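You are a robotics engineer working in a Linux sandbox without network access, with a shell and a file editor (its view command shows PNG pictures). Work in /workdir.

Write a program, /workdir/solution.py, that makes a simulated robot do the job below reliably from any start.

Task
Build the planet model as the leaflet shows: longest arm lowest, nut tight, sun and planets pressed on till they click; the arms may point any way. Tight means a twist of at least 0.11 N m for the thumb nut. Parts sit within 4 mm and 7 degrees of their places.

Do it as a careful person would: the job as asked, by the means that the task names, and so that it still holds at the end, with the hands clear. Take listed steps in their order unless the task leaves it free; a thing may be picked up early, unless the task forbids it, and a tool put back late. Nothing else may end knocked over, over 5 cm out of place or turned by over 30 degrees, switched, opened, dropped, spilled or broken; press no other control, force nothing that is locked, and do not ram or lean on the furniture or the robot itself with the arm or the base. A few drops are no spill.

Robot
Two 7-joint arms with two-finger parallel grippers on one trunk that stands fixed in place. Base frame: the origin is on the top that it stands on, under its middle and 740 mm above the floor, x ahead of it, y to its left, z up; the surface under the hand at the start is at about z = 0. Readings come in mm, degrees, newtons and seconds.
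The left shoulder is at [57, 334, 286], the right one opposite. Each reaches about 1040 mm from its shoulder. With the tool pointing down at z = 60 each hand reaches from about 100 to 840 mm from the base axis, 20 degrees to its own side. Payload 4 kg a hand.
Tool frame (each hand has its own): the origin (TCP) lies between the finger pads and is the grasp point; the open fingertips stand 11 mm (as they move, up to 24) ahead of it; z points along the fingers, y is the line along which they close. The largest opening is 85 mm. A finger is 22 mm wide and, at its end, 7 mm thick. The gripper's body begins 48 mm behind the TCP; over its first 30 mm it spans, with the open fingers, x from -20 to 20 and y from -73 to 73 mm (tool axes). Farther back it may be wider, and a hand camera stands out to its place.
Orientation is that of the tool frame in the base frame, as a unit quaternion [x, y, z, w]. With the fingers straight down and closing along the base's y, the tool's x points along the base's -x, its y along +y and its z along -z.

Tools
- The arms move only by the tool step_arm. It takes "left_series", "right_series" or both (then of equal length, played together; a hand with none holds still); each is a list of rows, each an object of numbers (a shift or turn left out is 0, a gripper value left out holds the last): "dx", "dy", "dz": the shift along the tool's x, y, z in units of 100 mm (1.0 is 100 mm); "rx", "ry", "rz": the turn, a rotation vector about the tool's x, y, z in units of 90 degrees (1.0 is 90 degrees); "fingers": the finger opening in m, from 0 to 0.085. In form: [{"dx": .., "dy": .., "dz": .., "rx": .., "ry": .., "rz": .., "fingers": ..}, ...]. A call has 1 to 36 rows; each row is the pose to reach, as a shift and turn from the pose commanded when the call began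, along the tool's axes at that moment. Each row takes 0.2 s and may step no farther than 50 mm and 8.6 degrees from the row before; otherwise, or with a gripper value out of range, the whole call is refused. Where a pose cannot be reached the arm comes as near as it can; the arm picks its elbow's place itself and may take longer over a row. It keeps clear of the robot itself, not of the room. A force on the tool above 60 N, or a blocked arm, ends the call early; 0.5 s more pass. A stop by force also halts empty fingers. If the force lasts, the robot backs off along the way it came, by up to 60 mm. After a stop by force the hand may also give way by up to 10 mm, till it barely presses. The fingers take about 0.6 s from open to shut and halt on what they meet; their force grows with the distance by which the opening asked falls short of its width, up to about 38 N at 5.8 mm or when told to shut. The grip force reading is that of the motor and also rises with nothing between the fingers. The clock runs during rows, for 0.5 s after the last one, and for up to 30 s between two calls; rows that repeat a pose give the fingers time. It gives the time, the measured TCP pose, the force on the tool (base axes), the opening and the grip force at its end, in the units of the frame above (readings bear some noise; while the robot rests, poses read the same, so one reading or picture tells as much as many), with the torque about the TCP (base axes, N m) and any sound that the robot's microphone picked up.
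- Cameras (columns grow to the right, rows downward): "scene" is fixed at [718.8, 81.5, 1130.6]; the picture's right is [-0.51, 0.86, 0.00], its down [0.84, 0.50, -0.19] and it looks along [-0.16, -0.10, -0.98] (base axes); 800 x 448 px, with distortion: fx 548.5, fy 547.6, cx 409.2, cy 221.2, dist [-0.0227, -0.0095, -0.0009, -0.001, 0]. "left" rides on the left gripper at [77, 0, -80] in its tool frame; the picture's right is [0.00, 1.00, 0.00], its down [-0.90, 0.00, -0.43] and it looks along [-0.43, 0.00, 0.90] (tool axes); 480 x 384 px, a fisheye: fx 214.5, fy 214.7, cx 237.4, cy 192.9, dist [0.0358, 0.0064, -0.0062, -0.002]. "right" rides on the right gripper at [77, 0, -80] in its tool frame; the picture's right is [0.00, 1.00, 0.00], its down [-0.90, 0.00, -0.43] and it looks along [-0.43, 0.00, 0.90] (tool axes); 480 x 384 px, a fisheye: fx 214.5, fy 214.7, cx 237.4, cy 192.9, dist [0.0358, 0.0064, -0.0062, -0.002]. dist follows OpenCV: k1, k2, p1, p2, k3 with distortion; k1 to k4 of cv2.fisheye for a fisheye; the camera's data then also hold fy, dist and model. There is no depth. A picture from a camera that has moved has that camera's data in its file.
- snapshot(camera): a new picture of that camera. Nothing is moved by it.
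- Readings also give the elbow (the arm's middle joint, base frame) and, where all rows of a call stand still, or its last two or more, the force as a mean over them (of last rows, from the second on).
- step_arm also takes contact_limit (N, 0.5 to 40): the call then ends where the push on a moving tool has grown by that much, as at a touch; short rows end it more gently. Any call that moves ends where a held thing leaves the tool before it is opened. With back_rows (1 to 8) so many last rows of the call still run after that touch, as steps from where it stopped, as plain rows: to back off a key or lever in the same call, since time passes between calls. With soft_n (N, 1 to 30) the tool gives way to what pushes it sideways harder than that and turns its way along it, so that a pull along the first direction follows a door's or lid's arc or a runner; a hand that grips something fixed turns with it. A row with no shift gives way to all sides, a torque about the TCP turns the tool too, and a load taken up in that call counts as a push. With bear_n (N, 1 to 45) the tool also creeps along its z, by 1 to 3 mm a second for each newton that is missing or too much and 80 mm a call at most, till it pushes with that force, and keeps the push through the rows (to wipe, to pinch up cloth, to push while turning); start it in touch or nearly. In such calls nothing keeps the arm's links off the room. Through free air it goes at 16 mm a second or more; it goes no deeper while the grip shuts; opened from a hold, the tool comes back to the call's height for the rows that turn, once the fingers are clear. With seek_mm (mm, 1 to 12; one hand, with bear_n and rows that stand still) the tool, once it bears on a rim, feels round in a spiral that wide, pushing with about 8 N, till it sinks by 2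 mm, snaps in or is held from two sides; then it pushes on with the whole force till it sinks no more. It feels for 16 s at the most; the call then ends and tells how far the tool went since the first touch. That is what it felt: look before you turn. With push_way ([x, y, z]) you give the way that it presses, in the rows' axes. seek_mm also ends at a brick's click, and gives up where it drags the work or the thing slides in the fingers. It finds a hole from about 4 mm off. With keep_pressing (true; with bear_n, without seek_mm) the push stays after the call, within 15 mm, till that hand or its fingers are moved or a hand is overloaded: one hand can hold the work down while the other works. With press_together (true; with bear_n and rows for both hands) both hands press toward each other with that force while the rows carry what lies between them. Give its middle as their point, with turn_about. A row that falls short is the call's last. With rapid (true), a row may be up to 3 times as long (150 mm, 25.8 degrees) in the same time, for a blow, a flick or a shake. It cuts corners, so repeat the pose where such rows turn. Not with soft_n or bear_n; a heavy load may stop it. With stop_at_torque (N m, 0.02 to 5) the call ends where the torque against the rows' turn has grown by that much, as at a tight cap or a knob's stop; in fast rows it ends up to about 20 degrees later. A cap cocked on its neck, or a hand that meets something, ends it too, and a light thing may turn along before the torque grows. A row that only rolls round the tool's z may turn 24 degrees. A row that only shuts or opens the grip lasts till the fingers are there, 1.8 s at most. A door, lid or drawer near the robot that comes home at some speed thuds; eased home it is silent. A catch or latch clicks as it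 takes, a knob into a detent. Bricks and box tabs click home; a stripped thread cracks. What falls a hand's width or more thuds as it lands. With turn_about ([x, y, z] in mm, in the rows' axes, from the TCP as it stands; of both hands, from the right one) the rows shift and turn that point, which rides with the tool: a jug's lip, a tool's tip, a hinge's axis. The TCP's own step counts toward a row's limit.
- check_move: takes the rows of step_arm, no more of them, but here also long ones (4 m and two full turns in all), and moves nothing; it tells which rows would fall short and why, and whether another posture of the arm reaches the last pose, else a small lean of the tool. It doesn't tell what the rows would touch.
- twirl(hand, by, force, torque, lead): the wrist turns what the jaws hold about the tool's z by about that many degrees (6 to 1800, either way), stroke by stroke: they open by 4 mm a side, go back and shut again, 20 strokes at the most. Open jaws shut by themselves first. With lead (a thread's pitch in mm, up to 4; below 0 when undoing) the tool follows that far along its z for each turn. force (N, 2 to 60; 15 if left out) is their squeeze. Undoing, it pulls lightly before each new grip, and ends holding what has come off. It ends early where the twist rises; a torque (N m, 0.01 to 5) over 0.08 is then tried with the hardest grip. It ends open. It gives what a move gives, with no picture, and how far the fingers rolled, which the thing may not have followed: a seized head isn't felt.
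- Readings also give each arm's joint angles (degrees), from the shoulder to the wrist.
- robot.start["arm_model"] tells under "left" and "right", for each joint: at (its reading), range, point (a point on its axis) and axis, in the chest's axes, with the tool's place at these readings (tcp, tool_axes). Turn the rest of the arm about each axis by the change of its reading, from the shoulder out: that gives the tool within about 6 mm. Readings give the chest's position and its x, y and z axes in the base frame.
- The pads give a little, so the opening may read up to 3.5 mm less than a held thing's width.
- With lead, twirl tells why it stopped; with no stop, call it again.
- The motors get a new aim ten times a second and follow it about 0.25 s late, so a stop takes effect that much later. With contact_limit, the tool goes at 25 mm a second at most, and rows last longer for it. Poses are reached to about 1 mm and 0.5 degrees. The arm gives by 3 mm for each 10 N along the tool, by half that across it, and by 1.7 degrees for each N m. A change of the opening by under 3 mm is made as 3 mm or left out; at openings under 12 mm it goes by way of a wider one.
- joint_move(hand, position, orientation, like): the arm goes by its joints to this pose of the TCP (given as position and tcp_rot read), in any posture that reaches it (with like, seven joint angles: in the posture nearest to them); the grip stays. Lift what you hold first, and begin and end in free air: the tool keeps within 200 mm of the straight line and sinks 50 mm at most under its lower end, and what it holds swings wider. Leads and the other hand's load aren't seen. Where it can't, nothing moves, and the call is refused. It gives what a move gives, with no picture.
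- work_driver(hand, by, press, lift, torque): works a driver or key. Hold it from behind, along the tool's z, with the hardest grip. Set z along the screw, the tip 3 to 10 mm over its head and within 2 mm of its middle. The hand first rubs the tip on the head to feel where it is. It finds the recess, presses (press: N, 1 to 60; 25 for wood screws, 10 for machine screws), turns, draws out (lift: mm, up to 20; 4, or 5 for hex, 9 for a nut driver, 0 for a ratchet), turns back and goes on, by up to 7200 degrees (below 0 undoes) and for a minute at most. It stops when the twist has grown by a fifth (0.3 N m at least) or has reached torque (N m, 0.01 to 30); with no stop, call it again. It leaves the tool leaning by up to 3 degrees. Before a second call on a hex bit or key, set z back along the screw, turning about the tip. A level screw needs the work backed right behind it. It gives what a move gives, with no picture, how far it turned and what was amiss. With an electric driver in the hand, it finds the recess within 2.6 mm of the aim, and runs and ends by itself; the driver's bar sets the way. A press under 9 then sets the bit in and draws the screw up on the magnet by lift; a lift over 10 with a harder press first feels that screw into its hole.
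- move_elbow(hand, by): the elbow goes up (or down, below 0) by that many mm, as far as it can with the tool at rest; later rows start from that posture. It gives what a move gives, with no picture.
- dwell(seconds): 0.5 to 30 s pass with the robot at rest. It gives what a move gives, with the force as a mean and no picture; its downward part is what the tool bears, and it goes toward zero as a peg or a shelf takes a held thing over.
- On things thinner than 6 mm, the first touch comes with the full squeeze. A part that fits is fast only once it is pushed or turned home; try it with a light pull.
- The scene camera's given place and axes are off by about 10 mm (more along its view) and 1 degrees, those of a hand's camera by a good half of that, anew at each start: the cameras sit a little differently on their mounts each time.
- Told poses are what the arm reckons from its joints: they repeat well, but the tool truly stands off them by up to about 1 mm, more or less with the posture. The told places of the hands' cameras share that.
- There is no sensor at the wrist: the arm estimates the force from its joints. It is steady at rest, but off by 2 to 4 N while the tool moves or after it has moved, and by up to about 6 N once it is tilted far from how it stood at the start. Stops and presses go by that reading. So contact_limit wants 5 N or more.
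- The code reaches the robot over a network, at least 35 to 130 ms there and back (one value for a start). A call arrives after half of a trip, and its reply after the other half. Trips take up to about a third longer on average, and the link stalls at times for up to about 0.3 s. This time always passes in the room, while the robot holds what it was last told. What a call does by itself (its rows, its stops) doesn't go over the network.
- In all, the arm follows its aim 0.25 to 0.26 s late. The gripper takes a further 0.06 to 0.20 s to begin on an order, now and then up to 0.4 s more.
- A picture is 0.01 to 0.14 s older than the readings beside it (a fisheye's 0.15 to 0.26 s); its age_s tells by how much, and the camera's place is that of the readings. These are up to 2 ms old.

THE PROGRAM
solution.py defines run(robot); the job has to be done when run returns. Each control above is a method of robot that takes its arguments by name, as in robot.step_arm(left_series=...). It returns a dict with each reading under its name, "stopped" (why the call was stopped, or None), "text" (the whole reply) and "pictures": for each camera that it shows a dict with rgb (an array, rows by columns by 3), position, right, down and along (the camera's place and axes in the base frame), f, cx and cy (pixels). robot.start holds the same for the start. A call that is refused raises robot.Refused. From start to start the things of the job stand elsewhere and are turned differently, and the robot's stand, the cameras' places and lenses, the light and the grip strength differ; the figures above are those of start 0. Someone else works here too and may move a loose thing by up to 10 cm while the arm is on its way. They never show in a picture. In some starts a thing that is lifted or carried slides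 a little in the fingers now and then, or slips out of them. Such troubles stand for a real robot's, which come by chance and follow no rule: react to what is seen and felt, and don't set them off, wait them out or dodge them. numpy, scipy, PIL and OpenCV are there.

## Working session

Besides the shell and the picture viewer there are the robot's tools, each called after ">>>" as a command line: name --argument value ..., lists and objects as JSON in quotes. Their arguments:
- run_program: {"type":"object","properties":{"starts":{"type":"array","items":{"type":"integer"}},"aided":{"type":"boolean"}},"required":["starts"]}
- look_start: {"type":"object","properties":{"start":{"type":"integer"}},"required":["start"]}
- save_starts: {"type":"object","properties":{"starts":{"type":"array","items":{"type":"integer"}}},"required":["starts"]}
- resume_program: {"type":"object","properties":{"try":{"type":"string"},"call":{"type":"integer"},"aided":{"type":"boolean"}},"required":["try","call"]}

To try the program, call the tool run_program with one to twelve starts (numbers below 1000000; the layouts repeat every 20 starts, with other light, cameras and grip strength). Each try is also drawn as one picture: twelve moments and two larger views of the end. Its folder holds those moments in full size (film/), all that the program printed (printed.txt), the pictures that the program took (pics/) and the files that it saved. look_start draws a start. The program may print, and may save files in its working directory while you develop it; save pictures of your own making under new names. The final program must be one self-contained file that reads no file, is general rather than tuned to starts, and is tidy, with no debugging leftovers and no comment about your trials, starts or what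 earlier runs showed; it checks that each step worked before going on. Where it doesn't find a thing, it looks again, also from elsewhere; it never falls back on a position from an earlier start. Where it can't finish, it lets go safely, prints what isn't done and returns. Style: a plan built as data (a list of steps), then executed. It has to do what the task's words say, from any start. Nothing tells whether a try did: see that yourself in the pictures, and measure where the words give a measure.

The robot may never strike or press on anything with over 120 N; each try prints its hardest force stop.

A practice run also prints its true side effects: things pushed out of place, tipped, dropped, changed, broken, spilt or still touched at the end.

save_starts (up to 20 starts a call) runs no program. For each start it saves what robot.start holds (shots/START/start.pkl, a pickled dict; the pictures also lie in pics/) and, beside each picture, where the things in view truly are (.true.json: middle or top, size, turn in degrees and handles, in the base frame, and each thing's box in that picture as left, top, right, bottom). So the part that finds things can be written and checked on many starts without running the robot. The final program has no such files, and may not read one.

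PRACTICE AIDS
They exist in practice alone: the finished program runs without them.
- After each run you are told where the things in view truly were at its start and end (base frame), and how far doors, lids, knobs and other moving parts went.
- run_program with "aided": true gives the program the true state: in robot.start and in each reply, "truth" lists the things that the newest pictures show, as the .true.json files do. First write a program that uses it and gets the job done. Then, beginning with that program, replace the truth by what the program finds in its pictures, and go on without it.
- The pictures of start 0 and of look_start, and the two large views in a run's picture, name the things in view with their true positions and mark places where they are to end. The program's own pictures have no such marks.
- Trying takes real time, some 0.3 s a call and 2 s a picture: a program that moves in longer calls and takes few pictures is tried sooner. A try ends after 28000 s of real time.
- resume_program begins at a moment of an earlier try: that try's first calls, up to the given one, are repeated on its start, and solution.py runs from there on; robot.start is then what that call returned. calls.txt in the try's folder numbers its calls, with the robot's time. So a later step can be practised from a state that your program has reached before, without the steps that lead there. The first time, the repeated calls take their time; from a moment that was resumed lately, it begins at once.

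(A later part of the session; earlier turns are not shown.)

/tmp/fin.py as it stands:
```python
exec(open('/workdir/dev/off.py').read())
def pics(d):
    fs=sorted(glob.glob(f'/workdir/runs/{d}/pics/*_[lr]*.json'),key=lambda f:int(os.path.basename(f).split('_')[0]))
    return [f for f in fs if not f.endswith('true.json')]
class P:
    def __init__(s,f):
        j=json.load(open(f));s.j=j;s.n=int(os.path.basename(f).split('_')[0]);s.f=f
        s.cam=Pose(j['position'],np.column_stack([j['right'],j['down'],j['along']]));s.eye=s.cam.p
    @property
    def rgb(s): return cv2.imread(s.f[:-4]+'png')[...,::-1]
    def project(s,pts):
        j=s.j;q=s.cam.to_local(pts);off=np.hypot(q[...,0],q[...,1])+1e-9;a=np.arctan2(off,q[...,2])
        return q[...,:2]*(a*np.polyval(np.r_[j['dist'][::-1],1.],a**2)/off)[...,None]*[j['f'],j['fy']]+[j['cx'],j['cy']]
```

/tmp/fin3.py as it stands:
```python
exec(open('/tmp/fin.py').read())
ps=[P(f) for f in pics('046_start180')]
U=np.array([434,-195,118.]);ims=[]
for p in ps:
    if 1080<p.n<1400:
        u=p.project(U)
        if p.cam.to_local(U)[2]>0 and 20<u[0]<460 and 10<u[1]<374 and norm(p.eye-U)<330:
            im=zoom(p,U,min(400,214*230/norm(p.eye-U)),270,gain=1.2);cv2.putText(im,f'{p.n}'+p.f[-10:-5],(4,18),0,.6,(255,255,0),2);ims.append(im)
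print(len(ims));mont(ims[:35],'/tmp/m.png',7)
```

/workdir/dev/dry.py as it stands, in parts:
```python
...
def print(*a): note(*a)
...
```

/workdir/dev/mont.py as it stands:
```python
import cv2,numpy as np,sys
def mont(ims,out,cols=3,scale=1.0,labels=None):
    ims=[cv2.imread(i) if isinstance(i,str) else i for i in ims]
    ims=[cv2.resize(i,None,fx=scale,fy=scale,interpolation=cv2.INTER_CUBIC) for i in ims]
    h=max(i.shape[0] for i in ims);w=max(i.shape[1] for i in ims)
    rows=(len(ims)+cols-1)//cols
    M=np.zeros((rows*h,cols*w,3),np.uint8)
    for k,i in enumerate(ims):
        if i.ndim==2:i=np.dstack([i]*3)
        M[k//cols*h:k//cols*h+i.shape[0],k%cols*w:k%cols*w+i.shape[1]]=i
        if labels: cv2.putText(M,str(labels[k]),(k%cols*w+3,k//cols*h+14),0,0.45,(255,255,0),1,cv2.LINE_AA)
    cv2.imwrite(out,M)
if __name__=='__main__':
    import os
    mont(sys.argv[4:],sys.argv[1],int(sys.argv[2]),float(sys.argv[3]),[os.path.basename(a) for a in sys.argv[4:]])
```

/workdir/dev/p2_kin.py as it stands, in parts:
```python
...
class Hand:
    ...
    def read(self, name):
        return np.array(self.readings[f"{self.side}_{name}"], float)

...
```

>>> run_program --starts '[190,191,192,193,194,195,196,197,198,199]'

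```text
start 190: the program ran to its end; ended at 3016 s after 2162 calls; force stops 0; side effects: none; picture: runs/047_start190/film.png
truly, at the start (base frame, mm): planet model base middle [480.0, 80.0, 74.0], turned 90.0 degrees; planet arm middle [379.0, -185.0, 52.0], turned 90.0 degrees; planet arm middle [437.0, -151.0, 47.0], turned -90.0 degrees; planet arm middle [456.0, -389.0, 39.0], turned -83.0 degrees; planet arm middle [553.0, -119.0, 38.0], turned -90.0 degrees; planet arm middle [584.0, -391.0, 26.0], turned -123.0 degrees; planet arm middle [379.0, 242.0, 29.0], turned 90.0 degrees; planet arm middle [333.0, 367.0, 25.0], turned -167.0 degrees; planet arm middle [643.0, -27.0, 20.0], turned 11.0 degrees; brass collar middle [644.0, 364.0, 14.0], turned -150.0 degrees; model neptune ball middle [308.0, 232.0, 10.0], turned 138.0 degrees; model uranus ball middle [506.0, 288.0, 18.0], turned -58.0 degrees; model saturn ball middle [446.0, 343.0, 20.0], turned 158.0 degrees; model jupiter ball middle [497.0, 227.0, 23.0], turned 174.0 degrees; model mars ball middle [459.0, 442.0, 16.0], turned -54.0 degrees; model earth ball middle [385.0, 471.0, 17.0], turned 60.0 degrees
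truly, at the end (base frame, mm): planet model base middle [480.0, 80.0, 74.0], turned 90.0 degrees; planet arm middle [417.0, 13.0, 72.0], turned -134.0 degrees; planet arm middle [467.0, 0.0, 76.0], turned -99.0 degrees; planet arm middle [424.0, 48.0, 81.0], turned -151.0 degrees; planet arm middle [500.0, 36.0, 85.0], turned -66.0 degrees; planet arm middle [515.0, 91.0, 90.0], turned 18.0 degrees; planet arm middle [455.0, 89.0, 94.0], turned 161.0 degrees; planet arm middle [480.0, 63.0, 99.0], turned -93.0 degrees; planet arm middle [484.0, 88.0, 103.0], turned 68.0 degrees; brass collar middle [480.0, 80.0, 106.0], turned -122.0 degrees; model neptune ball middle [339.0, -68.0, 120.0], turned -173.0 degrees; model uranus ball middle [451.0, -98.0, 120.0], turned -38.0 degrees; model saturn ball middle [350.0, 6.0, 122.0], turned 138.0 degrees; model jupiter ball middle [528.0, -26.0, 125.0], turned -143.0 degrees; model mars ball middle [568.0, 108.0, 117.0], turned 86.0 degrees; model earth ball middle [412.0, 104.0, 119.0], turned 142.0 degrees
done: find the base and the parts
done: put the Neptune arm on the post
done: put the Uranus arm on the post
done: put the Saturn arm on the post
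done: put the Jupiter arm on the post
done: put the Mars arm on the post
done: put the Earth arm on the post
done: put the Venus arm on the post
done: put the Mercury arm on the post
done: put the collar on the post
done: put the nut on the post
done: tighten the nut
done: press Mercury on
  Venus could not be turned the right way up
  the right hand did not get there: stopped in row 5 (right hand): the held thing left the tool; the commanded pose is now the measured one
  Venus slipped out of the fingers
  the right hand did not get there: stopped in row 4 (right hand): the held thing left the tool; the commanded pose is now the measured one
  Venus slipped out of the fingers
  Venus did not find its pin
done: press Venus on
done: press Earth on
done: press Mars on
done: press Jupiter on
done: press Saturn on
done: press Uranus on
done: press Neptune on
done: press the sun on

start 191: the program ran to its end; ended at 1783 s after 1146 calls; force stops 0; side effects: none; picture: runs/047_start191/film.png
truly, at the start (base frame, mm): planet model base middle [480.0, -20.0, 74.0], turned 90.0 degrees; planet arm middle [379.0, -285.0, 52.0], turned 90.0 degrees; planet arm middle [437.0, -251.0, 47.0], turned -90.0 degrees; planet arm middle [464.0, -524.0, 35.0], turned -76.0 degrees; planet arm middle [553.0, -219.0, 38.0], turned -90.0 degrees; planet arm middle [564.0, -332.0, 34.0], turned -179.0 degrees; planet arm middle [379.0, 142.0, 29.0], turned 90.0 degrees; planet arm middle [301.0, 333.0, 20.0], turned -176.0 degrees; planet arm middle [642.0, -217.0, 20.0], turned -155.0 degrees; brass collar middle [661.0, 207.0, 10.0], turned -118.0 degrees; model neptune ball middle [434.0, 92.0, 18.0], turned -105.0 degrees; model uranus ball middle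 [582.0, 379.0, 18.0], turned 98.0 degrees; model saturn ball middle [323.0, 240.0, 12.0], turned 48.0 degrees; model jupiter ball middle [606.0, 168.0, 23.0], turned 49.0 degrees; model mars ball middle [389.0, 250.0, 15.0], turned -6.0 degrees; model earth ball middle [420.0, 310.0, 17.0], turned 149.0 degrees
truly, at the end (base frame, mm): planet model base middle [480.0, -20.0, 74.0], turned 90.0 degrees; planet arm middle [414.0, -85.0, 72.0], turned -135.0 degrees; planet arm middle [501.0, 59.0, 76.0], turned 75.0 degrees; planet arm middle [460.0, -82.0, 81.0], turned -108.0 degrees; planet arm middle [432.0, -16.0, 85.0], turned 176.0 degrees; planet arm middle [454.0, -45.0, 90.0], turned -136.0 degrees; planet arm middle [491.0, -45.0, 94.0], turned -67.0 degrees; planet arm middle [489.0, -5.0, 99.0], turned 59.0 degrees; planet arm middle [472.0, -19.0, 103.0], turned 171.0 degrees; brass collar middle [480.0, -20.0, 106.0], turned -150.0 degrees; model neptune ball middle [335.0, -164.0, 120.0], turned -146.0 degrees; model uranus ball middle [526.0, 155.0, 120.0], turned -61.0 degrees; model saturn ball middle [433.0, -162.0, 122.0], turned 118.0 degrees; model jupiter ball middle [365.0, -11.0, 125.0], turned 152.0 degrees; model mars ball middle [414.0, -83.0, 117.0], turned -98.0 degrees; model earth ball middle [508.0, -87.0, 119.0], turned -101.0 degrees
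done: find the base and the parts
done: put the Neptune arm on the post
done: put the Uranus arm on the post
done: put the Saturn arm on the post
done: put the Jupiter arm on the post
done: put the Mars arm on the post
done: put the Earth arm on the post
done: put the Venus arm on the post
done: put the Mercury arm on the post
done: put the collar on the post
done: put the nut on the post
done: tighten the nut
done: press Mercury on
done: press Venus on
done: press Earth on
done: press Mars on
done: press Jupiter on
done: press Saturn on
done: press Uranus on
done: press Neptune on
done: press the sun on

start 192: the program ran to its end; ended at 1755 s after 1226 calls; force stops 0; side effects: none; picture: runs/047_start192/film.png
truly, at the start (base frame, mm): planet model base middle [480.0, 80.0, 74.0], turned 90.0 degrees; planet arm middle [379.0, -185.0, 52.0], turned 90.0 degrees; planet arm middle [437.0, -151.0, 47.0], turned -90.0 degrees; planet arm middle [495.0, -213.0, 43.0], turned 90.0 degrees; planet arm middle [621.0, -222.0, 48.0], turned -157.0 degrees; planet arm middle [614.0, -380.0, 26.0], turned -24.0 degrees; planet arm middle [379.0, 242.0, 29.0], turned 90.0 degrees; planet arm middle [290.0, 301.0, 17.0], turned -4.0 degrees; planet arm middle [647.0, -64.0, 22.0], turned 170.0 degrees; brass collar middle [525.0, 282.0, 14.0], turned -88.0 degrees; model neptune ball middle [449.0, 360.0, 18.0], turned 150.0 degrees; model uranus ball middle [639.0, 262.0, 18.0], turned -32.0 degrees; model saturn ball middle [239.0, 400.0, 12.0], turned 1.0 degrees; model jupiter ball middle [605.0, 318.0, 23.0], turned 147.0 degrees; model mars ball middle [372.0, 455.0, 15.0], turned 90.0 degrees; model earth ball middle [430.0, 210.0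, 17.0], turned -163.0 degrees
truly, at the end (base frame, mm): planet model base middle [480.0, 80.0, 74.0], turned 90.0 degrees; planet arm middle [515.0, -6.0, 72.0], turned -68.0 degrees; planet arm middle [455.0, 3.0, 76.0], turned -108.0 degrees; planet arm middle [427.0, 42.0, 81.0], turned -144.0 degrees; planet arm middle [432.0, 87.0, 85.0], turned 172.0 degrees; planet arm middle [493.0, 46.0, 90.0], turned -69.0 degrees; planet arm middle [491.0, 105.0, 94.0], turned 66.0 degrees; planet arm middle [464.0, 74.0, 99.0], turned -158.0 degrees; planet arm middle [488.0, 77.0, 103.0], turned -20.0 degrees; brass collar middle [480.0, 80.0, 106.0], turned 115.0 degrees; model neptune ball middle [557.0, -110.0, 120.0], turned 170.0 degrees; model uranus ball middle [424.0, -92.0, 120.0], turned -151.0 degrees; model saturn ball middle [358.0, -7.0, 122.0], turned -98.0 degrees; model jupiter ball middle [365.0, 97.0, 125.0], turned -113.0 degrees; model mars ball middle [512.0, -6.0, 117.0], turned -48.0 degrees; model earth ball middle [510.0, 147.0, 119.0], turned 144.0 degrees
done: find the base and the parts
done: put the Neptune arm on the post
done: put the Uranus arm on the post
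done: put the Saturn arm on the post
done: put the Jupiter arm on the post
done: put the Mars arm on the post
done: put the Earth arm on the post
  the right hand did not get there: stopped in row 1 (right hand): the held thing left the tool; the commanded pose is now the measured one
  Venus arm slipped out of the fingers
done: put the Venus arm on the post
done: put the Mercury arm on the post
done: put the collar on the post
done: put the nut on the post
done: tighten the nut
done: press Mercury on
done: press Venus on
done: press Earth on
done: press Mars on
done: press Jupiter on
done: press Saturn on
done: press Uranus on
done: press Neptune on
done: press the sun on

start 193: the program ran to its end; ended at 1957 s after 1340 calls; force stops 0; side effects: none; picture: runs/047_start193/film.png
truly, at the start (base frame, mm): planet model base middle [480.0, -20.0, 74.0], turned 90.0 degrees; planet arm middle [379.0, -285.0, 52.0], turned 90.0 degrees; planet arm middle [437.0, -251.0, 47.0], turned -90.0 degrees; planet arm middle [495.0, -312.0, 43.0], turned 90.0 degrees; planet arm middle [553.0, -219.0, 38.0], turned -90.0 degrees; planet arm middle [479.0, -487.0, 26.0], turned -146.0 degrees; planet arm middle [329.0, 71.0, 27.0], turned 91.0 degrees; planet arm middle [434.0, 289.0, 25.0], turned -71.0 degrees; planet arm middle [641.0, -193.0, 20.0], turned 59.0 degrees; brass collar middle [641.0, 23.0, 14.0], turned 165.0 degrees; model neptune ball middle [349.0, 349.0, 18.0], turned 161.0 degrees; model uranus ball middle [510.0, 205.0, 18.0], turned -159.0 degrees; model saturn ball middle [390.0, 182.0, 20.0], turned -75.0 degrees; model jupiter ball middle [539.0, 369.0, 23.0], turned -50.0 degrees; model mars ball middle [426.0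, 109.0, 15.0], turned -99.0 degrees; model earth ball middle [299.0, 220.0, 9.0], turned -159.0 degrees
truly, at the end (base frame, mm): planet model base middle [483.0, -23.0, 74.0], turned 93.0 degrees; planet arm middle [533.0, 56.0, 72.0], turned 58.0 degrees; planet arm middle [461.0, -101.0, 76.0], turned -106.0 degrees; planet arm middle [424.0, -53.0, 81.0], turned -153.0 degrees; planet arm middle [497.0, -70.0, 85.0], turned -73.0 degrees; planet arm middle [465.0, -55.0, 90.0], turned -120.0 degrees; planet arm middle [457.0, -16.0, 94.0], turned 165.0 degrees; planet arm middle [500.0, -27.0, 99.0], turned -12.0 degrees; planet arm middle [483.0, -15.0, 103.0], turned 88.0 degrees; brass collar middle [483.0, -23.0, 106.0], turned -122.0 degrees; model neptune ball middle [592.0, 150.0, 120.0], turned -99.0 degrees; model uranus ball middle [434.0, -198.0, 120.0], turned 153.0 degrees; model saturn ball middle [349.0, -92.0, 122.0], turned 66.0 degrees; model jupiter ball middle [517.0, -134.0, 125.0], turned -78.0 degrees; model mars ball middle [437.0, -103.0, 117.0], turned -146.0 degrees; model earth ball middle [412.0, -4.0, 119.0], turned -177.0 degrees
done: find the base and the parts
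done: put the Neptune arm on the post
done: put the Uranus arm on the post
done: put the Saturn arm on the post
done: put the Jupiter arm on the post
done: put the Mars arm on the post
done: put the Earth arm on the post
done: put the Venus arm on the post
done: put the Mercury arm on the post
done: put the collar on the post
done: put the nut on the post
done: tighten the nut
done: press Mercury on
done: press Venus on
done: press Earth on
done: press Mars on
done: press Jupiter on
done: press Saturn on
done: press Uranus on
done: press Neptune on
done: press the sun on

start 194: the program ran to its end; ended at 3135 s after 2043 calls; force stops 0; side effects: none; picture: runs/047_start194/film.png
truly, at the start (base frame, mm): planet model base middle [467.0, 0.0, 74.0], turned 45.0 degrees; planet arm middle [208.0, -116.0, 52.0], turned 45.0 degrees; planet arm middle [273.0, -133.0, 47.0], turned -135.0 degrees; planet arm middle [270.0, -217.0, 43.0], turned 45.0 degrees; planet arm middle [378.0, -192.0, 38.0], turned -135.0 degrees; planet arm middle [235.0, -369.0, 34.0], turned -140.0 degrees; planet arm middle [494.0, 208.0, 29.0], turned 30.0 degrees; planet arm middle [606.0, 282.0, 25.0], turned 45.0 degrees; planet arm middle [423.0, -283.0, 21.0], turned 139.0 degrees; brass collar middle [654.0, -32.0, 14.0], turned 57.0 degrees; model neptune ball middle [520.0, 365.0, 10.0], turned -159.0 degrees; model uranus ball middle [610.0, 52.0, 18.0], turned -123.0 degrees; model saturn ball middle [606.0, 169.0, 20.0], turned 45.0 degrees; model jupiter ball middle [566.0, 90.0, 23.0], turned -31.0 degrees; model mars ball middle [684.0, 291.0, 15.0], turned 14.0 degrees; model earth ball middle [391.0, 154.0, 9.0], turned -144.0 degrees
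truly, at the end (base frame, mm): planet model base middle [467.0, 0.0, 74.0], turned 45.0 degrees; planet arm middle [494.0, -89.0, 72.0], turned -73.0 degrees; planet arm middle [388.0, -21.0, 76.0], turned -165.0 degrees; planet arm middle [409.0, 31.0, 81.0], turned 152.0 degrees; planet arm middle [433.0, -35.0, 85.0], turned -134.0 degrees; planet arm middle [480.0, -34.0, 90.0], turned -69.0 degrees; planet arm middle [464.0, 27.0, 94.0], turned 95.0 degrees; planet arm middle [450.0, 1.0, 99.0], turned 179.0 degrees; planet arm middle [476.0, 0.0, 103.0], turned -1.0 degrees; brass collar middle [467.0, 0.0, 106.0], turned -16.0 degrees; model neptune ball middle [526.0, -196.0, 120.0], turned -110.0 degrees; model uranus ball middle [292.0, -46.0, 120.0], turned -87.0 degrees; model saturn ball middle [335.0, 71.0, 122.0], turned -5.0 degrees; model jupiter ball middle [387.0, -84.0, 125.0], turned 95.0 degrees; model mars ball middle [500.0, -86.0, 117.0], turned 41.0 degrees; model earth ball middle [460.0, 73.0, 119.0], turned -122.0 degrees
done: find the base and the parts
done: put the Neptune arm on the post
done: put the Uranus arm on the post
  Saturn arm caught on the post, 37 mm above its place
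  the left hand did not get there: stopped in row 4 (left hand): the held thing left the tool; the commanded pose is now the measured one
  Saturn arm slipped out of the fingers
done: put the Saturn arm on the post
done: put the Jupiter arm on the post
done: put the Mars arm on the post
done: put the Earth arm on the post
done: put the Venus arm on the post
done: put the Mercury arm on the post
done: put the collar on the post
done: put the nut on the post
done: tighten the nut
done: press Mercury on
done: press Venus on
done: press Earth on
done: press Mars on
done: press Jupiter on
done: press Saturn on
  Uranus is not to be seen at its place
  Uranus is not to be seen at its place
done: press Uranus on
done: press Neptune on
  sun did not find its pin
done: press the sun on

start 195: the program ran to its end; ended at 2027 s after 1351 calls; force stops 0; side effects: none; picture: runs/047_start195/film.png
truly, at the start (base frame, mm): planet model base middle [480.0, 80.0, 74.0], turned 90.0 degrees; planet arm middle [379.0, -185.0, 52.0], turned 90.0 degrees; planet arm middle [437.0, -151.0, 47.0], turned -90.0 degrees; planet arm middle [495.0, -212.0, 43.0], turned 90.0 degrees; planet arm middle [553.0, -119.0, 38.0], turned -90.0 degrees; planet arm middle [617.0, -287.0, 34.0], turned 55.0 degrees; planet arm middle [349.0, 148.0, 29.0], turned 82.0 degrees; planet arm middle [423.0, 451.0, 25.0], turned -2.0 degrees; planet arm middle [639.0, -27.0, 20.0], turned 14.0 degrees; brass collar middle [623.0, 446.0, 14.0], turned -120.0 degrees; model neptune ball middle [379.0, 252.0, 18.0], turned -12.0 degrees; model uranus ball middle [675.0, 114.0, 9.0], turned -164.0 degrees; model saturn ball middle [202.0, 344.0, 12.0], turned 11.0 degrees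; model jupiter ball middle [569.0, 381.0, 23.0], turned 75.0 degrees; model mars ball middle [290.0, 342.0, 7.0], turned 98.0 degrees; model earth ball middle [455.0, 274.0, 17.0], turned 52.0 degrees
truly, at the end (base frame, mm): planet model base middle [480.0, 80.0, 74.0], turned 90.0 degrees; planet arm middle [418.0, 11.0, 72.0], turned -132.0 degrees; planet arm middle [455.0, 3.0, 76.0], turned -108.0 degrees; planet arm middle [544.0, 66.0, 81.0], turned -12.0 degrees; planet arm middle [493.0, 33.0, 85.0], turned -76.0 degrees; planet arm middle [453.0, 56.0, 90.0], turned -139.0 degrees; planet arm middle [494.0, 104.0, 94.0], turned 61.0 degrees; planet arm middle [497.0, 74.0, 99.0], turned -20.0 degrees; planet arm middle [473.0, 84.0, 103.0], turned 155.0 degrees; brass collar middle [480.0, 80.0, 106.0], turned -52.0 degrees; model neptune ball middle [343.0, -72.0, 120.0], turned -161.0 degrees; model uranus ball middle [424.0, -91.0, 120.0], turned 62.0 degrees; model saturn ball middle [627.0, 48.0, 122.0], turned -117.0 degrees; model jupiter ball middle [509.0, -32.0, 125.0], turned -125.0 degrees; model mars ball middle [411.0, 20.0, 117.0], turned -81.0 degrees; model earth ball middle [516.0, 144.0, 119.0], turned -129.0 degrees
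done: find the base and the parts
  the right hand did not get there: stopped in row 1 (right hand): the held thing left the tool; the commanded pose is now the measured one
  Neptune arm slipped out of the fingers
done: put the Neptune arm on the post
done: put the Uranus arm on the post
done: put the Saturn arm on the post
done: put the Jupiter arm on the post
done: put the Mars arm on the post
done: put the Earth arm on the post
done: put the Venus arm on the post
done: put the Mercury arm on the post
done: put the collar on the post
done: put the nut on the post
done: tighten the nut
done: press Mercury on
done: press Venus on
done: press Earth on
done: press Mars on
done: press Jupiter on
done: press Saturn on
done: press Uranus on
done: press Neptune on
done: press the sun on

start 196: the program ran to its end; ended at 2105 s after 1389 calls; force stops 0; side effects: none; picture: runs/047_start196/film.png
truly, at the start (base frame, mm): planet model base middle [467.0, 0.0, 74.0], turned 45.0 degrees; planet arm middle [208.0, -116.0, 52.0], turned 45.0 degrees; planet arm middle [273.0, -133.0, 47.0], turned -135.0 degrees; planet arm middle [270.0, -217.0, 43.0], turned 45.0 degrees; planet arm middle [378.0, -192.0, 38.0], turned -135.0 degrees; planet arm middle [209.0, -372.0, 26.0], turned 127.0 degrees; planet arm middle [500.0, 193.0, 29.0], turned -155.0 degrees; planet arm middle [621.0, 360.0, 25.0], turned 129.0 degrees; planet arm middle [495.0, -191.0, 20.0], turned -78.0 degrees; brass collar middle [535.0, -98.0, 14.0], turned 47.0 degrees; model neptune ball middle [701.0, 293.0, 18.0], turned -22.0 degrees; model uranus ball middle [650.0, -42.0, 18.0], turned -54.0 degrees; model saturn ball middle [624.0, 177.0, 20.0], turned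 173.0 degrees; model jupiter ball middle [825.0, 264.0, 14.0], turned -125.0 degrees; model mars ball middle [674.0, 240.0, 15.0], turned -86.0 degrees; model earth ball middle [468.0, 367.0, 9.0], turned -122.0 degrees
truly, at the end (base frame, mm): planet model base middle [467.0, 0.0, 74.0], turned 45.0 degrees; planet arm middle [552.0, 36.0, 72.0], turned 23.0 degrees; planet arm middle [390.0, -27.0, 76.0], turned -161.0 degrees; planet arm middle [508.0, 50.0, 81.0], turned 50.0 degrees; planet arm middle [436.0, -38.0, 85.0], turned -130.0 degrees; planet arm middle [443.0, 27.0, 90.0], turned 131.0 degrees; planet arm middle [476.0, 25.0, 94.0], turned 69.0 degrees; planet arm middle [450.0, -6.0, 99.0], turned -162.0 degrees; planet arm middle [475.0, -1.0, 103.0], turned -9.0 degrees; brass collar middle [467.0, 0.0, 106.0], turned 4.0 degrees; model neptune ball middle [655.0, 80.0, 120.0], turned 47.0 degrees; model uranus ball middle [296.0, -60.0, 120.0], turned -135.0 degrees; model saturn ball middle [562.0, 115.0, 122.0], turned -148.0 degrees; model jupiter ball middle [393.0, -90.0, 125.0], turned 160.0 degrees; model mars ball middle [406.0, 69.0, 117.0], turned -59.0 degrees; model earth ball middle [493.0, 68.0, 119.0], turned 149.0 degrees
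done: find the base and the parts
done: put the Neptune arm on the post
  the right hand did not get there: stopped in row 1 (right hand): the held thing left the tool; the commanded pose is now the measured one
  Uranus arm slipped out of the fingers
  the right hand did not get there: stopped in row 1 (right hand): the held thing left the tool; the commanded pose is now the measured one
done: put the Uranus arm on the post
done: put the Saturn arm on the post
done: put the Jupiter arm on the post
done: put the Mars arm on the post
done: put the Earth arm on the post
done: put the Venus arm on the post
done: put the Mercury arm on the post
done: put the collar on the post
done: put the nut on the post
done: tighten the nut
done: press Mercury on
done: press Venus on
done: press Earth on
done: press Mars on
done: press Jupiter on
done: press Saturn on
done: press Uranus on
done: press Neptune on
done: press the sun on

start 197: the program ran to its end; ended at 1828 s after 1209 calls; force stops 0; side effects: none; picture: runs/047_start197/film.png
truly, at the start (base frame, mm): planet model base middle [480.0, -20.0, 74.0], turned 90.0 degrees; planet arm middle [379.0, -285.0, 52.0], turned 90.0 degrees; planet arm middle [437.0, -251.0, 47.0], turned -90.0 degrees; planet arm middle [494.0, -464.0, 43.0], turned -65.0 degrees; planet arm middle [553.0, -219.0, 38.0], turned -90.0 degrees; planet arm middle [611.0, -342.0, 34.0], turned 90.0 degrees; planet arm middle [379.0, 142.0, 29.0], turned 90.0 degrees; planet arm middle [379.0, 277.0, 25.0], turned 90.0 degrees; planet arm middle [622.0, -218.0, 20.0], turned -90.0 degrees; brass collar middle [477.0, 293.0, 14.0], turned 113.0 degrees; model neptune ball middle [375.0, 349.0, 18.0], turned -165.0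 degrees; model uranus ball middle [497.0, 243.0, 18.0], turned 78.0 degrees; model saturn ball middle [344.0, 46.0, 20.0], turned -138.0 degrees; model jupiter ball middle [590.0, 323.0, 23.0], turned 69.0 degrees; model mars ball middle [281.0, 270.0, 7.0], turned -21.0 degrees; model earth ball middle [351.0, -118.0, 17.0], turned 43.0 degrees
truly, at the end (base frame, mm): planet model base middle [480.0, -20.0, 74.0], turned 90.0 degrees; planet arm middle [565.0, -57.0, 72.0], turned -23.0 degrees; planet arm middle [455.0, -97.0, 76.0], turned -108.0 degrees; planet arm middle [545.0, -20.0, 81.0], turned 0.0 degrees; planet arm middle [489.0, -68.0, 85.0], turned -79.0 degrees; planet arm middle [444.0, -28.0, 90.0], turned -167.0 degrees; planet arm middle [473.0, 6.0, 94.0], turned 105.0 degrees; planet arm middle [496.0, -26.0, 99.0], turned -20.0 degrees; planet arm middle [476.0, -28.0, 103.0], turned -120.0 degrees; brass collar middle [480.0, -20.0, 106.0], turned -140.0 degrees; model neptune ball middle [668.0, -101.0, 120.0], turned -165.0 degrees; model uranus ball middle [425.0, -192.0, 120.0], turned 88.0 degrees; model saturn ball middle [630.0, -19.0, 122.0], turned 42.0 degrees; model jupiter ball middle [502.0, -134.0, 125.0], turned 149.0 degrees; model mars ball middle [390.0, -40.0, 117.0], turned -100.0 degrees; model earth ball middle [461.0, 50.0, 119.0], turned -47.0 degrees
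done: find the base and the parts
  Neptune arm caught on the post, 83 mm above its place
done: put the Neptune arm on the post
done: put the Uranus arm on the post
done: put the Saturn arm on the post
done: put the Jupiter arm on the post
done: put the Mars arm on the post
done: put the Earth arm on the post
done: put the Venus arm on the post
done: put the Mercury arm on the post
done: put the collar on the post
done: put the nut on the post
done: tighten the nut
done: press Mercury on
done: press Venus on
done: press Earth on
done: press Mars on
done: press Jupiter on
done: press Saturn on
done: press Uranus on
done: press Neptune on
done: press the sun on

start 198: the program ran to its end; ended at 2367 s after 1631 calls; force stops 0; side effects: none; picture: runs/047_start198/film.png
truly, at the start (base frame, mm): planet model base middle [480.0, -20.0, 74.0], turned 90.0 degrees; planet arm middle [317.0, -374.0, 46.0], turned -89.0 degrees; planet arm middle [437.0, -251.0, 47.0], turned -90.0 degrees; planet arm middle [530.0, -524.0, 35.0], turned -106.0 degrees; planet arm middle [553.0, -219.0, 38.0], turned -90.0 degrees; planet arm middle [611.0, -342.0, 34.0], turned 90.0 degrees; planet arm middle [410.0, 156.0, 29.0], turned 38.0 degrees; planet arm middle [389.0, 284.0, 25.0], turned -177.0 degrees; planet arm middle [662.0, -141.0, 18.0], turned 22.0 degrees; brass collar middle [665.0, 198.0, 10.0], turned -86.0 degrees; model neptune ball middle [368.0, 342.0, 18.0], turned -28.0 degrees; model uranus ball middle [574.0, 333.0, 18.0], turned -35.0 degrees; model saturn ball middle [209.0, 287.0, 12.0], turned 138.0 degrees; model jupiter ball middle [605.0, -64.0, 23.0], turned -53.0 degrees; model mars ball middle [295.0, 208.0, 7.0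], turned -176.0 degrees; model earth ball middle [420.0, 373.0, 17.0], turned -50.0 degrees
truly, at the end (base frame, mm): planet model base middle [480.0, -20.0, 74.0], turned 90.0 degrees; planet arm middle [521.0, 63.0, 72.0], turned 64.0 degrees; planet arm middle [431.0, -85.0, 76.0], turned -127.0 degrees; planet arm middle [422.0, 10.0, 81.0], turned 152.0 degrees; planet arm middle [434.0, -35.0, 85.0], turned -163.0 degrees; planet arm middle [472.0, -56.0, 90.0], turned -103.0 degrees; planet arm middle [474.0, 6.0, 94.0], turned 103.0 degrees; planet arm middle [493.0, -33.0, 99.0], turned -44.0 degrees; planet arm middle [472.0, -21.0, 103.0], turned -176.0 degrees; brass collar middle [480.0, -21.0, 106.0], turned -104.0 degrees; model neptune ball middle [570.0, 164.0, 120.0], turned 123.0 degrees; model uranus ball middle [371.0, -165.0, 120.0], turned 45.0 degrees; model saturn ball middle [347.0, 49.0, 122.0], turned 149.0 degrees; model jupiter ball middle [369.0, -54.0, 125.0], turned -2.0 degrees; model mars ball middle [459.0, -110.0, 117.0], turned -177.0 degrees; model earth ball middle [464.0, 51.0, 119.0], turned -39.0 degrees
done: find the base and the parts
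done: put the Neptune arm on the post
done: put the Uranus arm on the post
done: put the Saturn arm on the post
done: put the Jupiter arm on the post
done: put the Mars arm on the post
done: put the Earth arm on the post
done: put the Venus arm on the post
done: put the Mercury arm on the post
done: put the collar on the post
done: put the nut on the post
done: tighten the nut
done: press Mercury on
done: press Venus on
done: press Earth on
done: press Mars on
done: press Jupiter on
done: press Saturn on
done: press Uranus on
done: press Neptune on
done: press the sun on

start 199: the program ran to its end; ended at 2092 s after 1431 calls; force stops 0; side effects: none; picture: runs/047_start199/film.png
truly, at the start (base frame, mm): planet model base middle [430.0, -70.0, 74.0], turned 90.0 degrees; planet arm middle [329.0, -335.0, 52.0], turned 90.0 degrees; planet arm middle [387.0, -301.0, 47.0], turned -90.0 degrees; planet arm middle [454.0, -542.0, 38.0], turned -64.0 degrees; planet arm middle [503.0, -269.0, 38.0], turned -90.0 degrees; planet arm middle [561.0, -392.0, 34.0], turned 90.0 degrees; planet arm middle [329.0, 92.0, 29.0], turned 90.0 degrees; planet arm middle [323.0, 246.0, 25.0], turned -173.0 degrees; planet arm middle [580.0, 16.0, 20.0], turned 83.0 degrees; brass collar middle [606.0, 140.0, 11.0], turned -157.0 degrees; model neptune ball middle [246.0, 216.0, 10.0], turned -122.0 degrees; model uranus ball middle [460.0, 359.0, 10.0], turned 124.0 degrees; model saturn ball middle [409.0, 148.0, 20.0], turned 90.0 degrees; model jupiter ball middle [546.0, -49.0, 23.0], turned 95.0 degrees; model mars ball middle [358.0, 168.0, 15.0], turned 176.0 degrees; model earth ball middle [403.0, 42.0, 17.0], turned 50.0 degrees
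truly, at the end (base frame, mm): planet model base middle [432.0, -72.0, 74.0], turned 92.0 degrees; planet arm middle [476.0, 10.0, 72.0], turned 62.0 degrees; planet arm middle [410.0, -151.0, 76.0], turned -106.0 degrees; planet arm middle [488.0, -106.0, 81.0], turned -30.0 degrees; planet arm middle [446.0, -119.0, 85.0], turned -74.0 degrees; planet arm middle [409.0, -101.0, 90.0], turned -129.0 degrees; planet arm middle [406.0, -65.0, 94.0], turned 163.0 degrees; planet arm middle [447.0, -82.0, 99.0], turned -34.0 degrees; planet arm middle [432.0, -64.0, 103.0], turned 90.0 degrees; brass collar middle [432.0, -73.0, 106.0], turned -163.0 degrees; model neptune ball middle [529.0, 109.0, 120.0], turned 81.0 degrees; model uranus ball middle [383.0, -247.0, 120.0], turned 138.0 degrees; model saturn ball middle [561.0, -149.0, 122.0], turned -118.0 degrees; model jupiter ball middle [465.0, -184.0, 125.0], turned -143.0 degrees; model mars ball middle [374.0, -144.0, 117.0], turned 109.0 degrees; model earth ball middle [362.0, -52.0, 119.0], turned -36.0 degrees
done: find the base and the parts
done: put the Neptune arm on the post
done: put the Uranus arm on the post
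done: put the Saturn arm on the post
done: put the Jupiter arm on the post
done: put the Mars arm on the post
done: put the Earth arm on the post
done: put the Venus arm on the post
done: put the Mercury arm on the post
done: put the collar on the post
done: put the nut on the post
done: tighten the nut
done: press Mercury on
done: press Venus on
done: press Earth on
done: press Mars on
done: press Jupiter on
done: press Saturn on
done: press Uranus on
done: press Neptune on
done: press the sun on
```

```bash
cd /workdir; cmp solution.py dev/old/solution_046_clean.py && echo same; cd dev; cat ends.py; echo ----; cat /tmp/fin2.py; ls -d /workdir/*/047_* 2>/dev/null
```

```text
same
import sys,glob,cv2,numpy as np,os
sys.path.insert(0,'/workdir/dev')
from mont import mont
ds=sorted(glob.glob(f'/workdir/runs/{sys.argv[1]}'))
ims=[]
for d in ds:
    im=cv2.imread(sorted(glob.glob(d+'/film/11_*.png'))[0])
    h,w=im.shape[:2]
    hsv=cv2.cvtColor(im,cv2.COLOR_BGR2HSV)
    m=((hsv[...,0]>12)&(hsv[...,0]<28)&(hsv[...,1]>170)&(hsv[...,2]>120)).astype(np.float32)
    m=cv2.blur(m,(17,17));y,x=np.unravel_index(m.argmax(),m.shape)
    x=int(np.clip(x,110,w-110));y=int(np.clip(y,100,h-100))
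    ims.append(im[y-100:y+100,x-110:x+110])
mont(ims,'/tmp/m.png',4,2.0,[d.split('/')[-1] for d in ds])
----
exec(open('/tmp/fin.py').read())
E={180:(480,-20,-166),181:(447,-1,-67),182:(480,-20,-163),183:(469,-29,112),184:(480,80,-88),185:(467,71,130),186:(426,12,-96),187:(467,0,102),188:(480,-20,54),189:(467,0,-99)}
ims=[]
for s,(x,y,a) in E.items():
    ps=[P(f) for f in pics(f'046_start{s}')];post=np.array([x,y,118.]);m=post+36*heading(a)
    def merit(p):
        q=p.cam.to_local(m);u=p.project(m);d=p.eye-post
        return (q[2]>0 and 60<u[0]<420 and 30<u[1]<235)*(0.6+unit(d)[:2]@heading(a)[:2])/norm(d)
    for grp in (ps[-22:-5],ps[-5:]):
        p=max(grp,key=merit);im=zoom(p,(m+post)/2,214*150/norm(p.eye-m),380,gain=1.2)
        cv2.putText(im,f'{s} call {p.n}/{ps[-1].n}',(4,18),0,.6,(255,255,0),2);ims.append(im)
mont(ims,'/tmp/m.png',5)
/workdir/runs/047_start190
/workdir/runs/047_start191
/workdir/runs/047_start192
/workdir/runs/047_start193
/workdir/runs/047_start194
/workdir/runs/047_start195
/workdir/runs/047_start196
/workdir/runs/047_start197
/workdir/runs/047_start198
/workdir/runs/047_start199
```

```bash
cd /workdir/dev; python3 ends.py '047_*'; python3 -c "
from PIL import Image
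print(Image.open('/tmp/m.png').size)"
```

```text
(1760, 1200)
```

View /tmp/m.png

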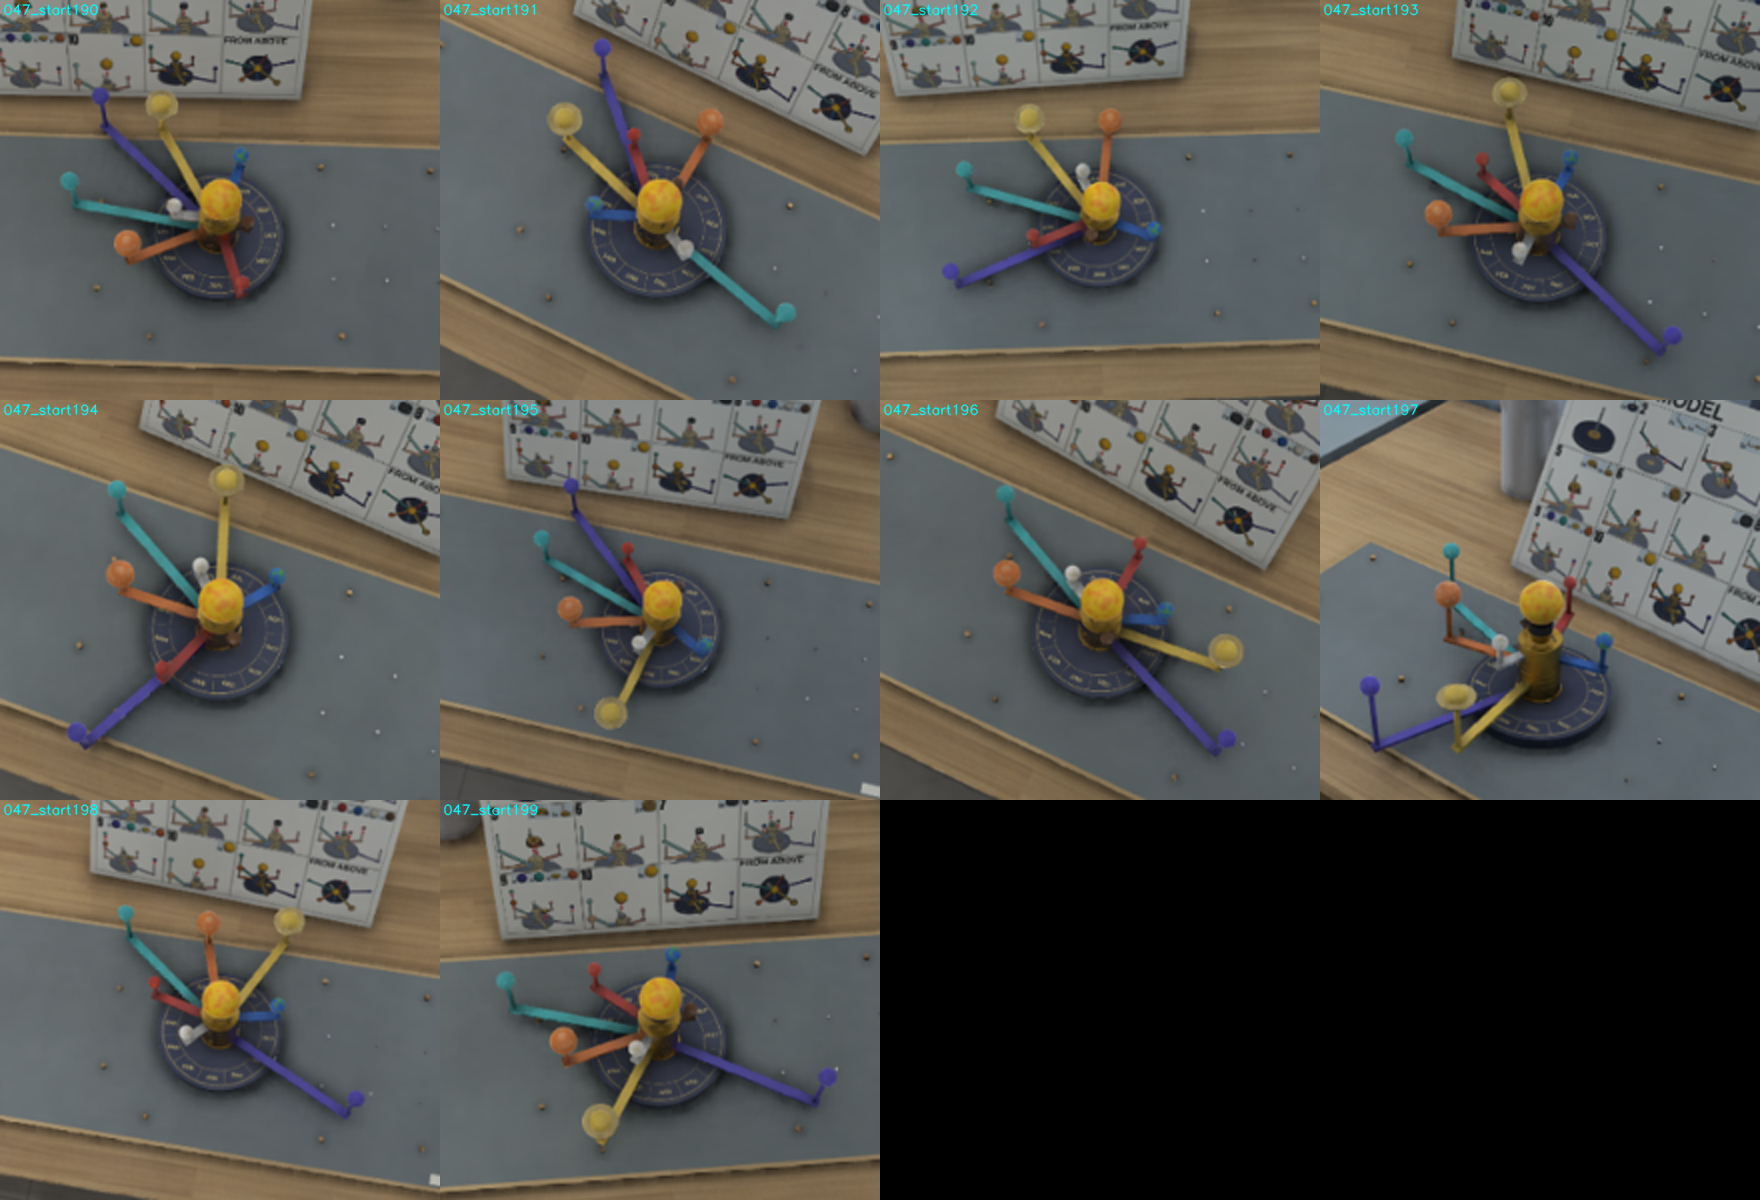

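```bash
cd /workdir/dev; python3 - <<'E'
s=open('/tmp/fin2.py').read()
import re
s=re.sub(r"E=\{.*\}\n","E={190:(480,80,68),191:(480,-20,171),192:(480,80,-20),193:(483,-23,88),194:(467,0,-1),195:(480,80,155),196:(467,0,-9),197:(480,-20,-120),198:(480,-20,-176),199:(432,-72,90)}\n",s).replace('046_start','047_start')
open('/tmp/fin3.py','w').write(s)
E
python3 /tmp/fin3.py; python3 -c "
from PIL import Image
print(Image.open('/tmp/m.png').size)"
```

```text
(1900, 1520)
```

```bash
cd /workdir/runs; for s in 190 191 192 193 194 195 196 197 198 199; do echo "== $s"; grep -v -i '^done' 047_start$s/printed.txt | cut -c1-170 | head -40; done; cd /workdir; grep -n -E "open\(|pickle|np\.load|imread|imwrite|truth|devhelp" solution.py
```

```text
== 190
  Venus could not be turned the right way up
  the right hand did not get there: stopped in row 5 (right hand): the held thing left the tool; the commanded pose is now the measured one
  Venus slipped out of the fingers
  the right hand did not get there: stopped in row 4 (right hand): the held thing left the tool; the commanded pose is now the measured one
  Venus slipped out of the fingers
  Venus did not find its pin
== 191
== 192
  the right hand did not get there: stopped in row 1 (right hand): the held thing left the tool; the commanded pose is now the measured one
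  Venus arm slipped out of the fingers
== 193
== 194
  Saturn arm caught on the post, 37 mm above its place
  the left hand did not get there: stopped in row 4 (left hand): the held thing left the tool; the commanded pose is now the measured one
  Saturn arm slipped out of the fingers
  Uranus is not to be seen at its place
  Uranus is not to be seen at its place
  sun did not find its pin
== 195
  the right hand did not get there: stopped in row 1 (right hand): the held thing left the tool; the commanded pose is now the measured one
  Neptune arm slipped out of the fingers
== 196
  the right hand did not get there: stopped in row 1 (right hand): the held thing left the tool; the commanded pose is now the measured one
  Uranus arm slipped out of the fingers
  the right hand did not get there: stopped in row 1 (right hand): the held thing left the tool; the commanded pose is now the measured one
== 197
  Neptune arm caught on the post, 83 mm above its place
== 198
== 199
```

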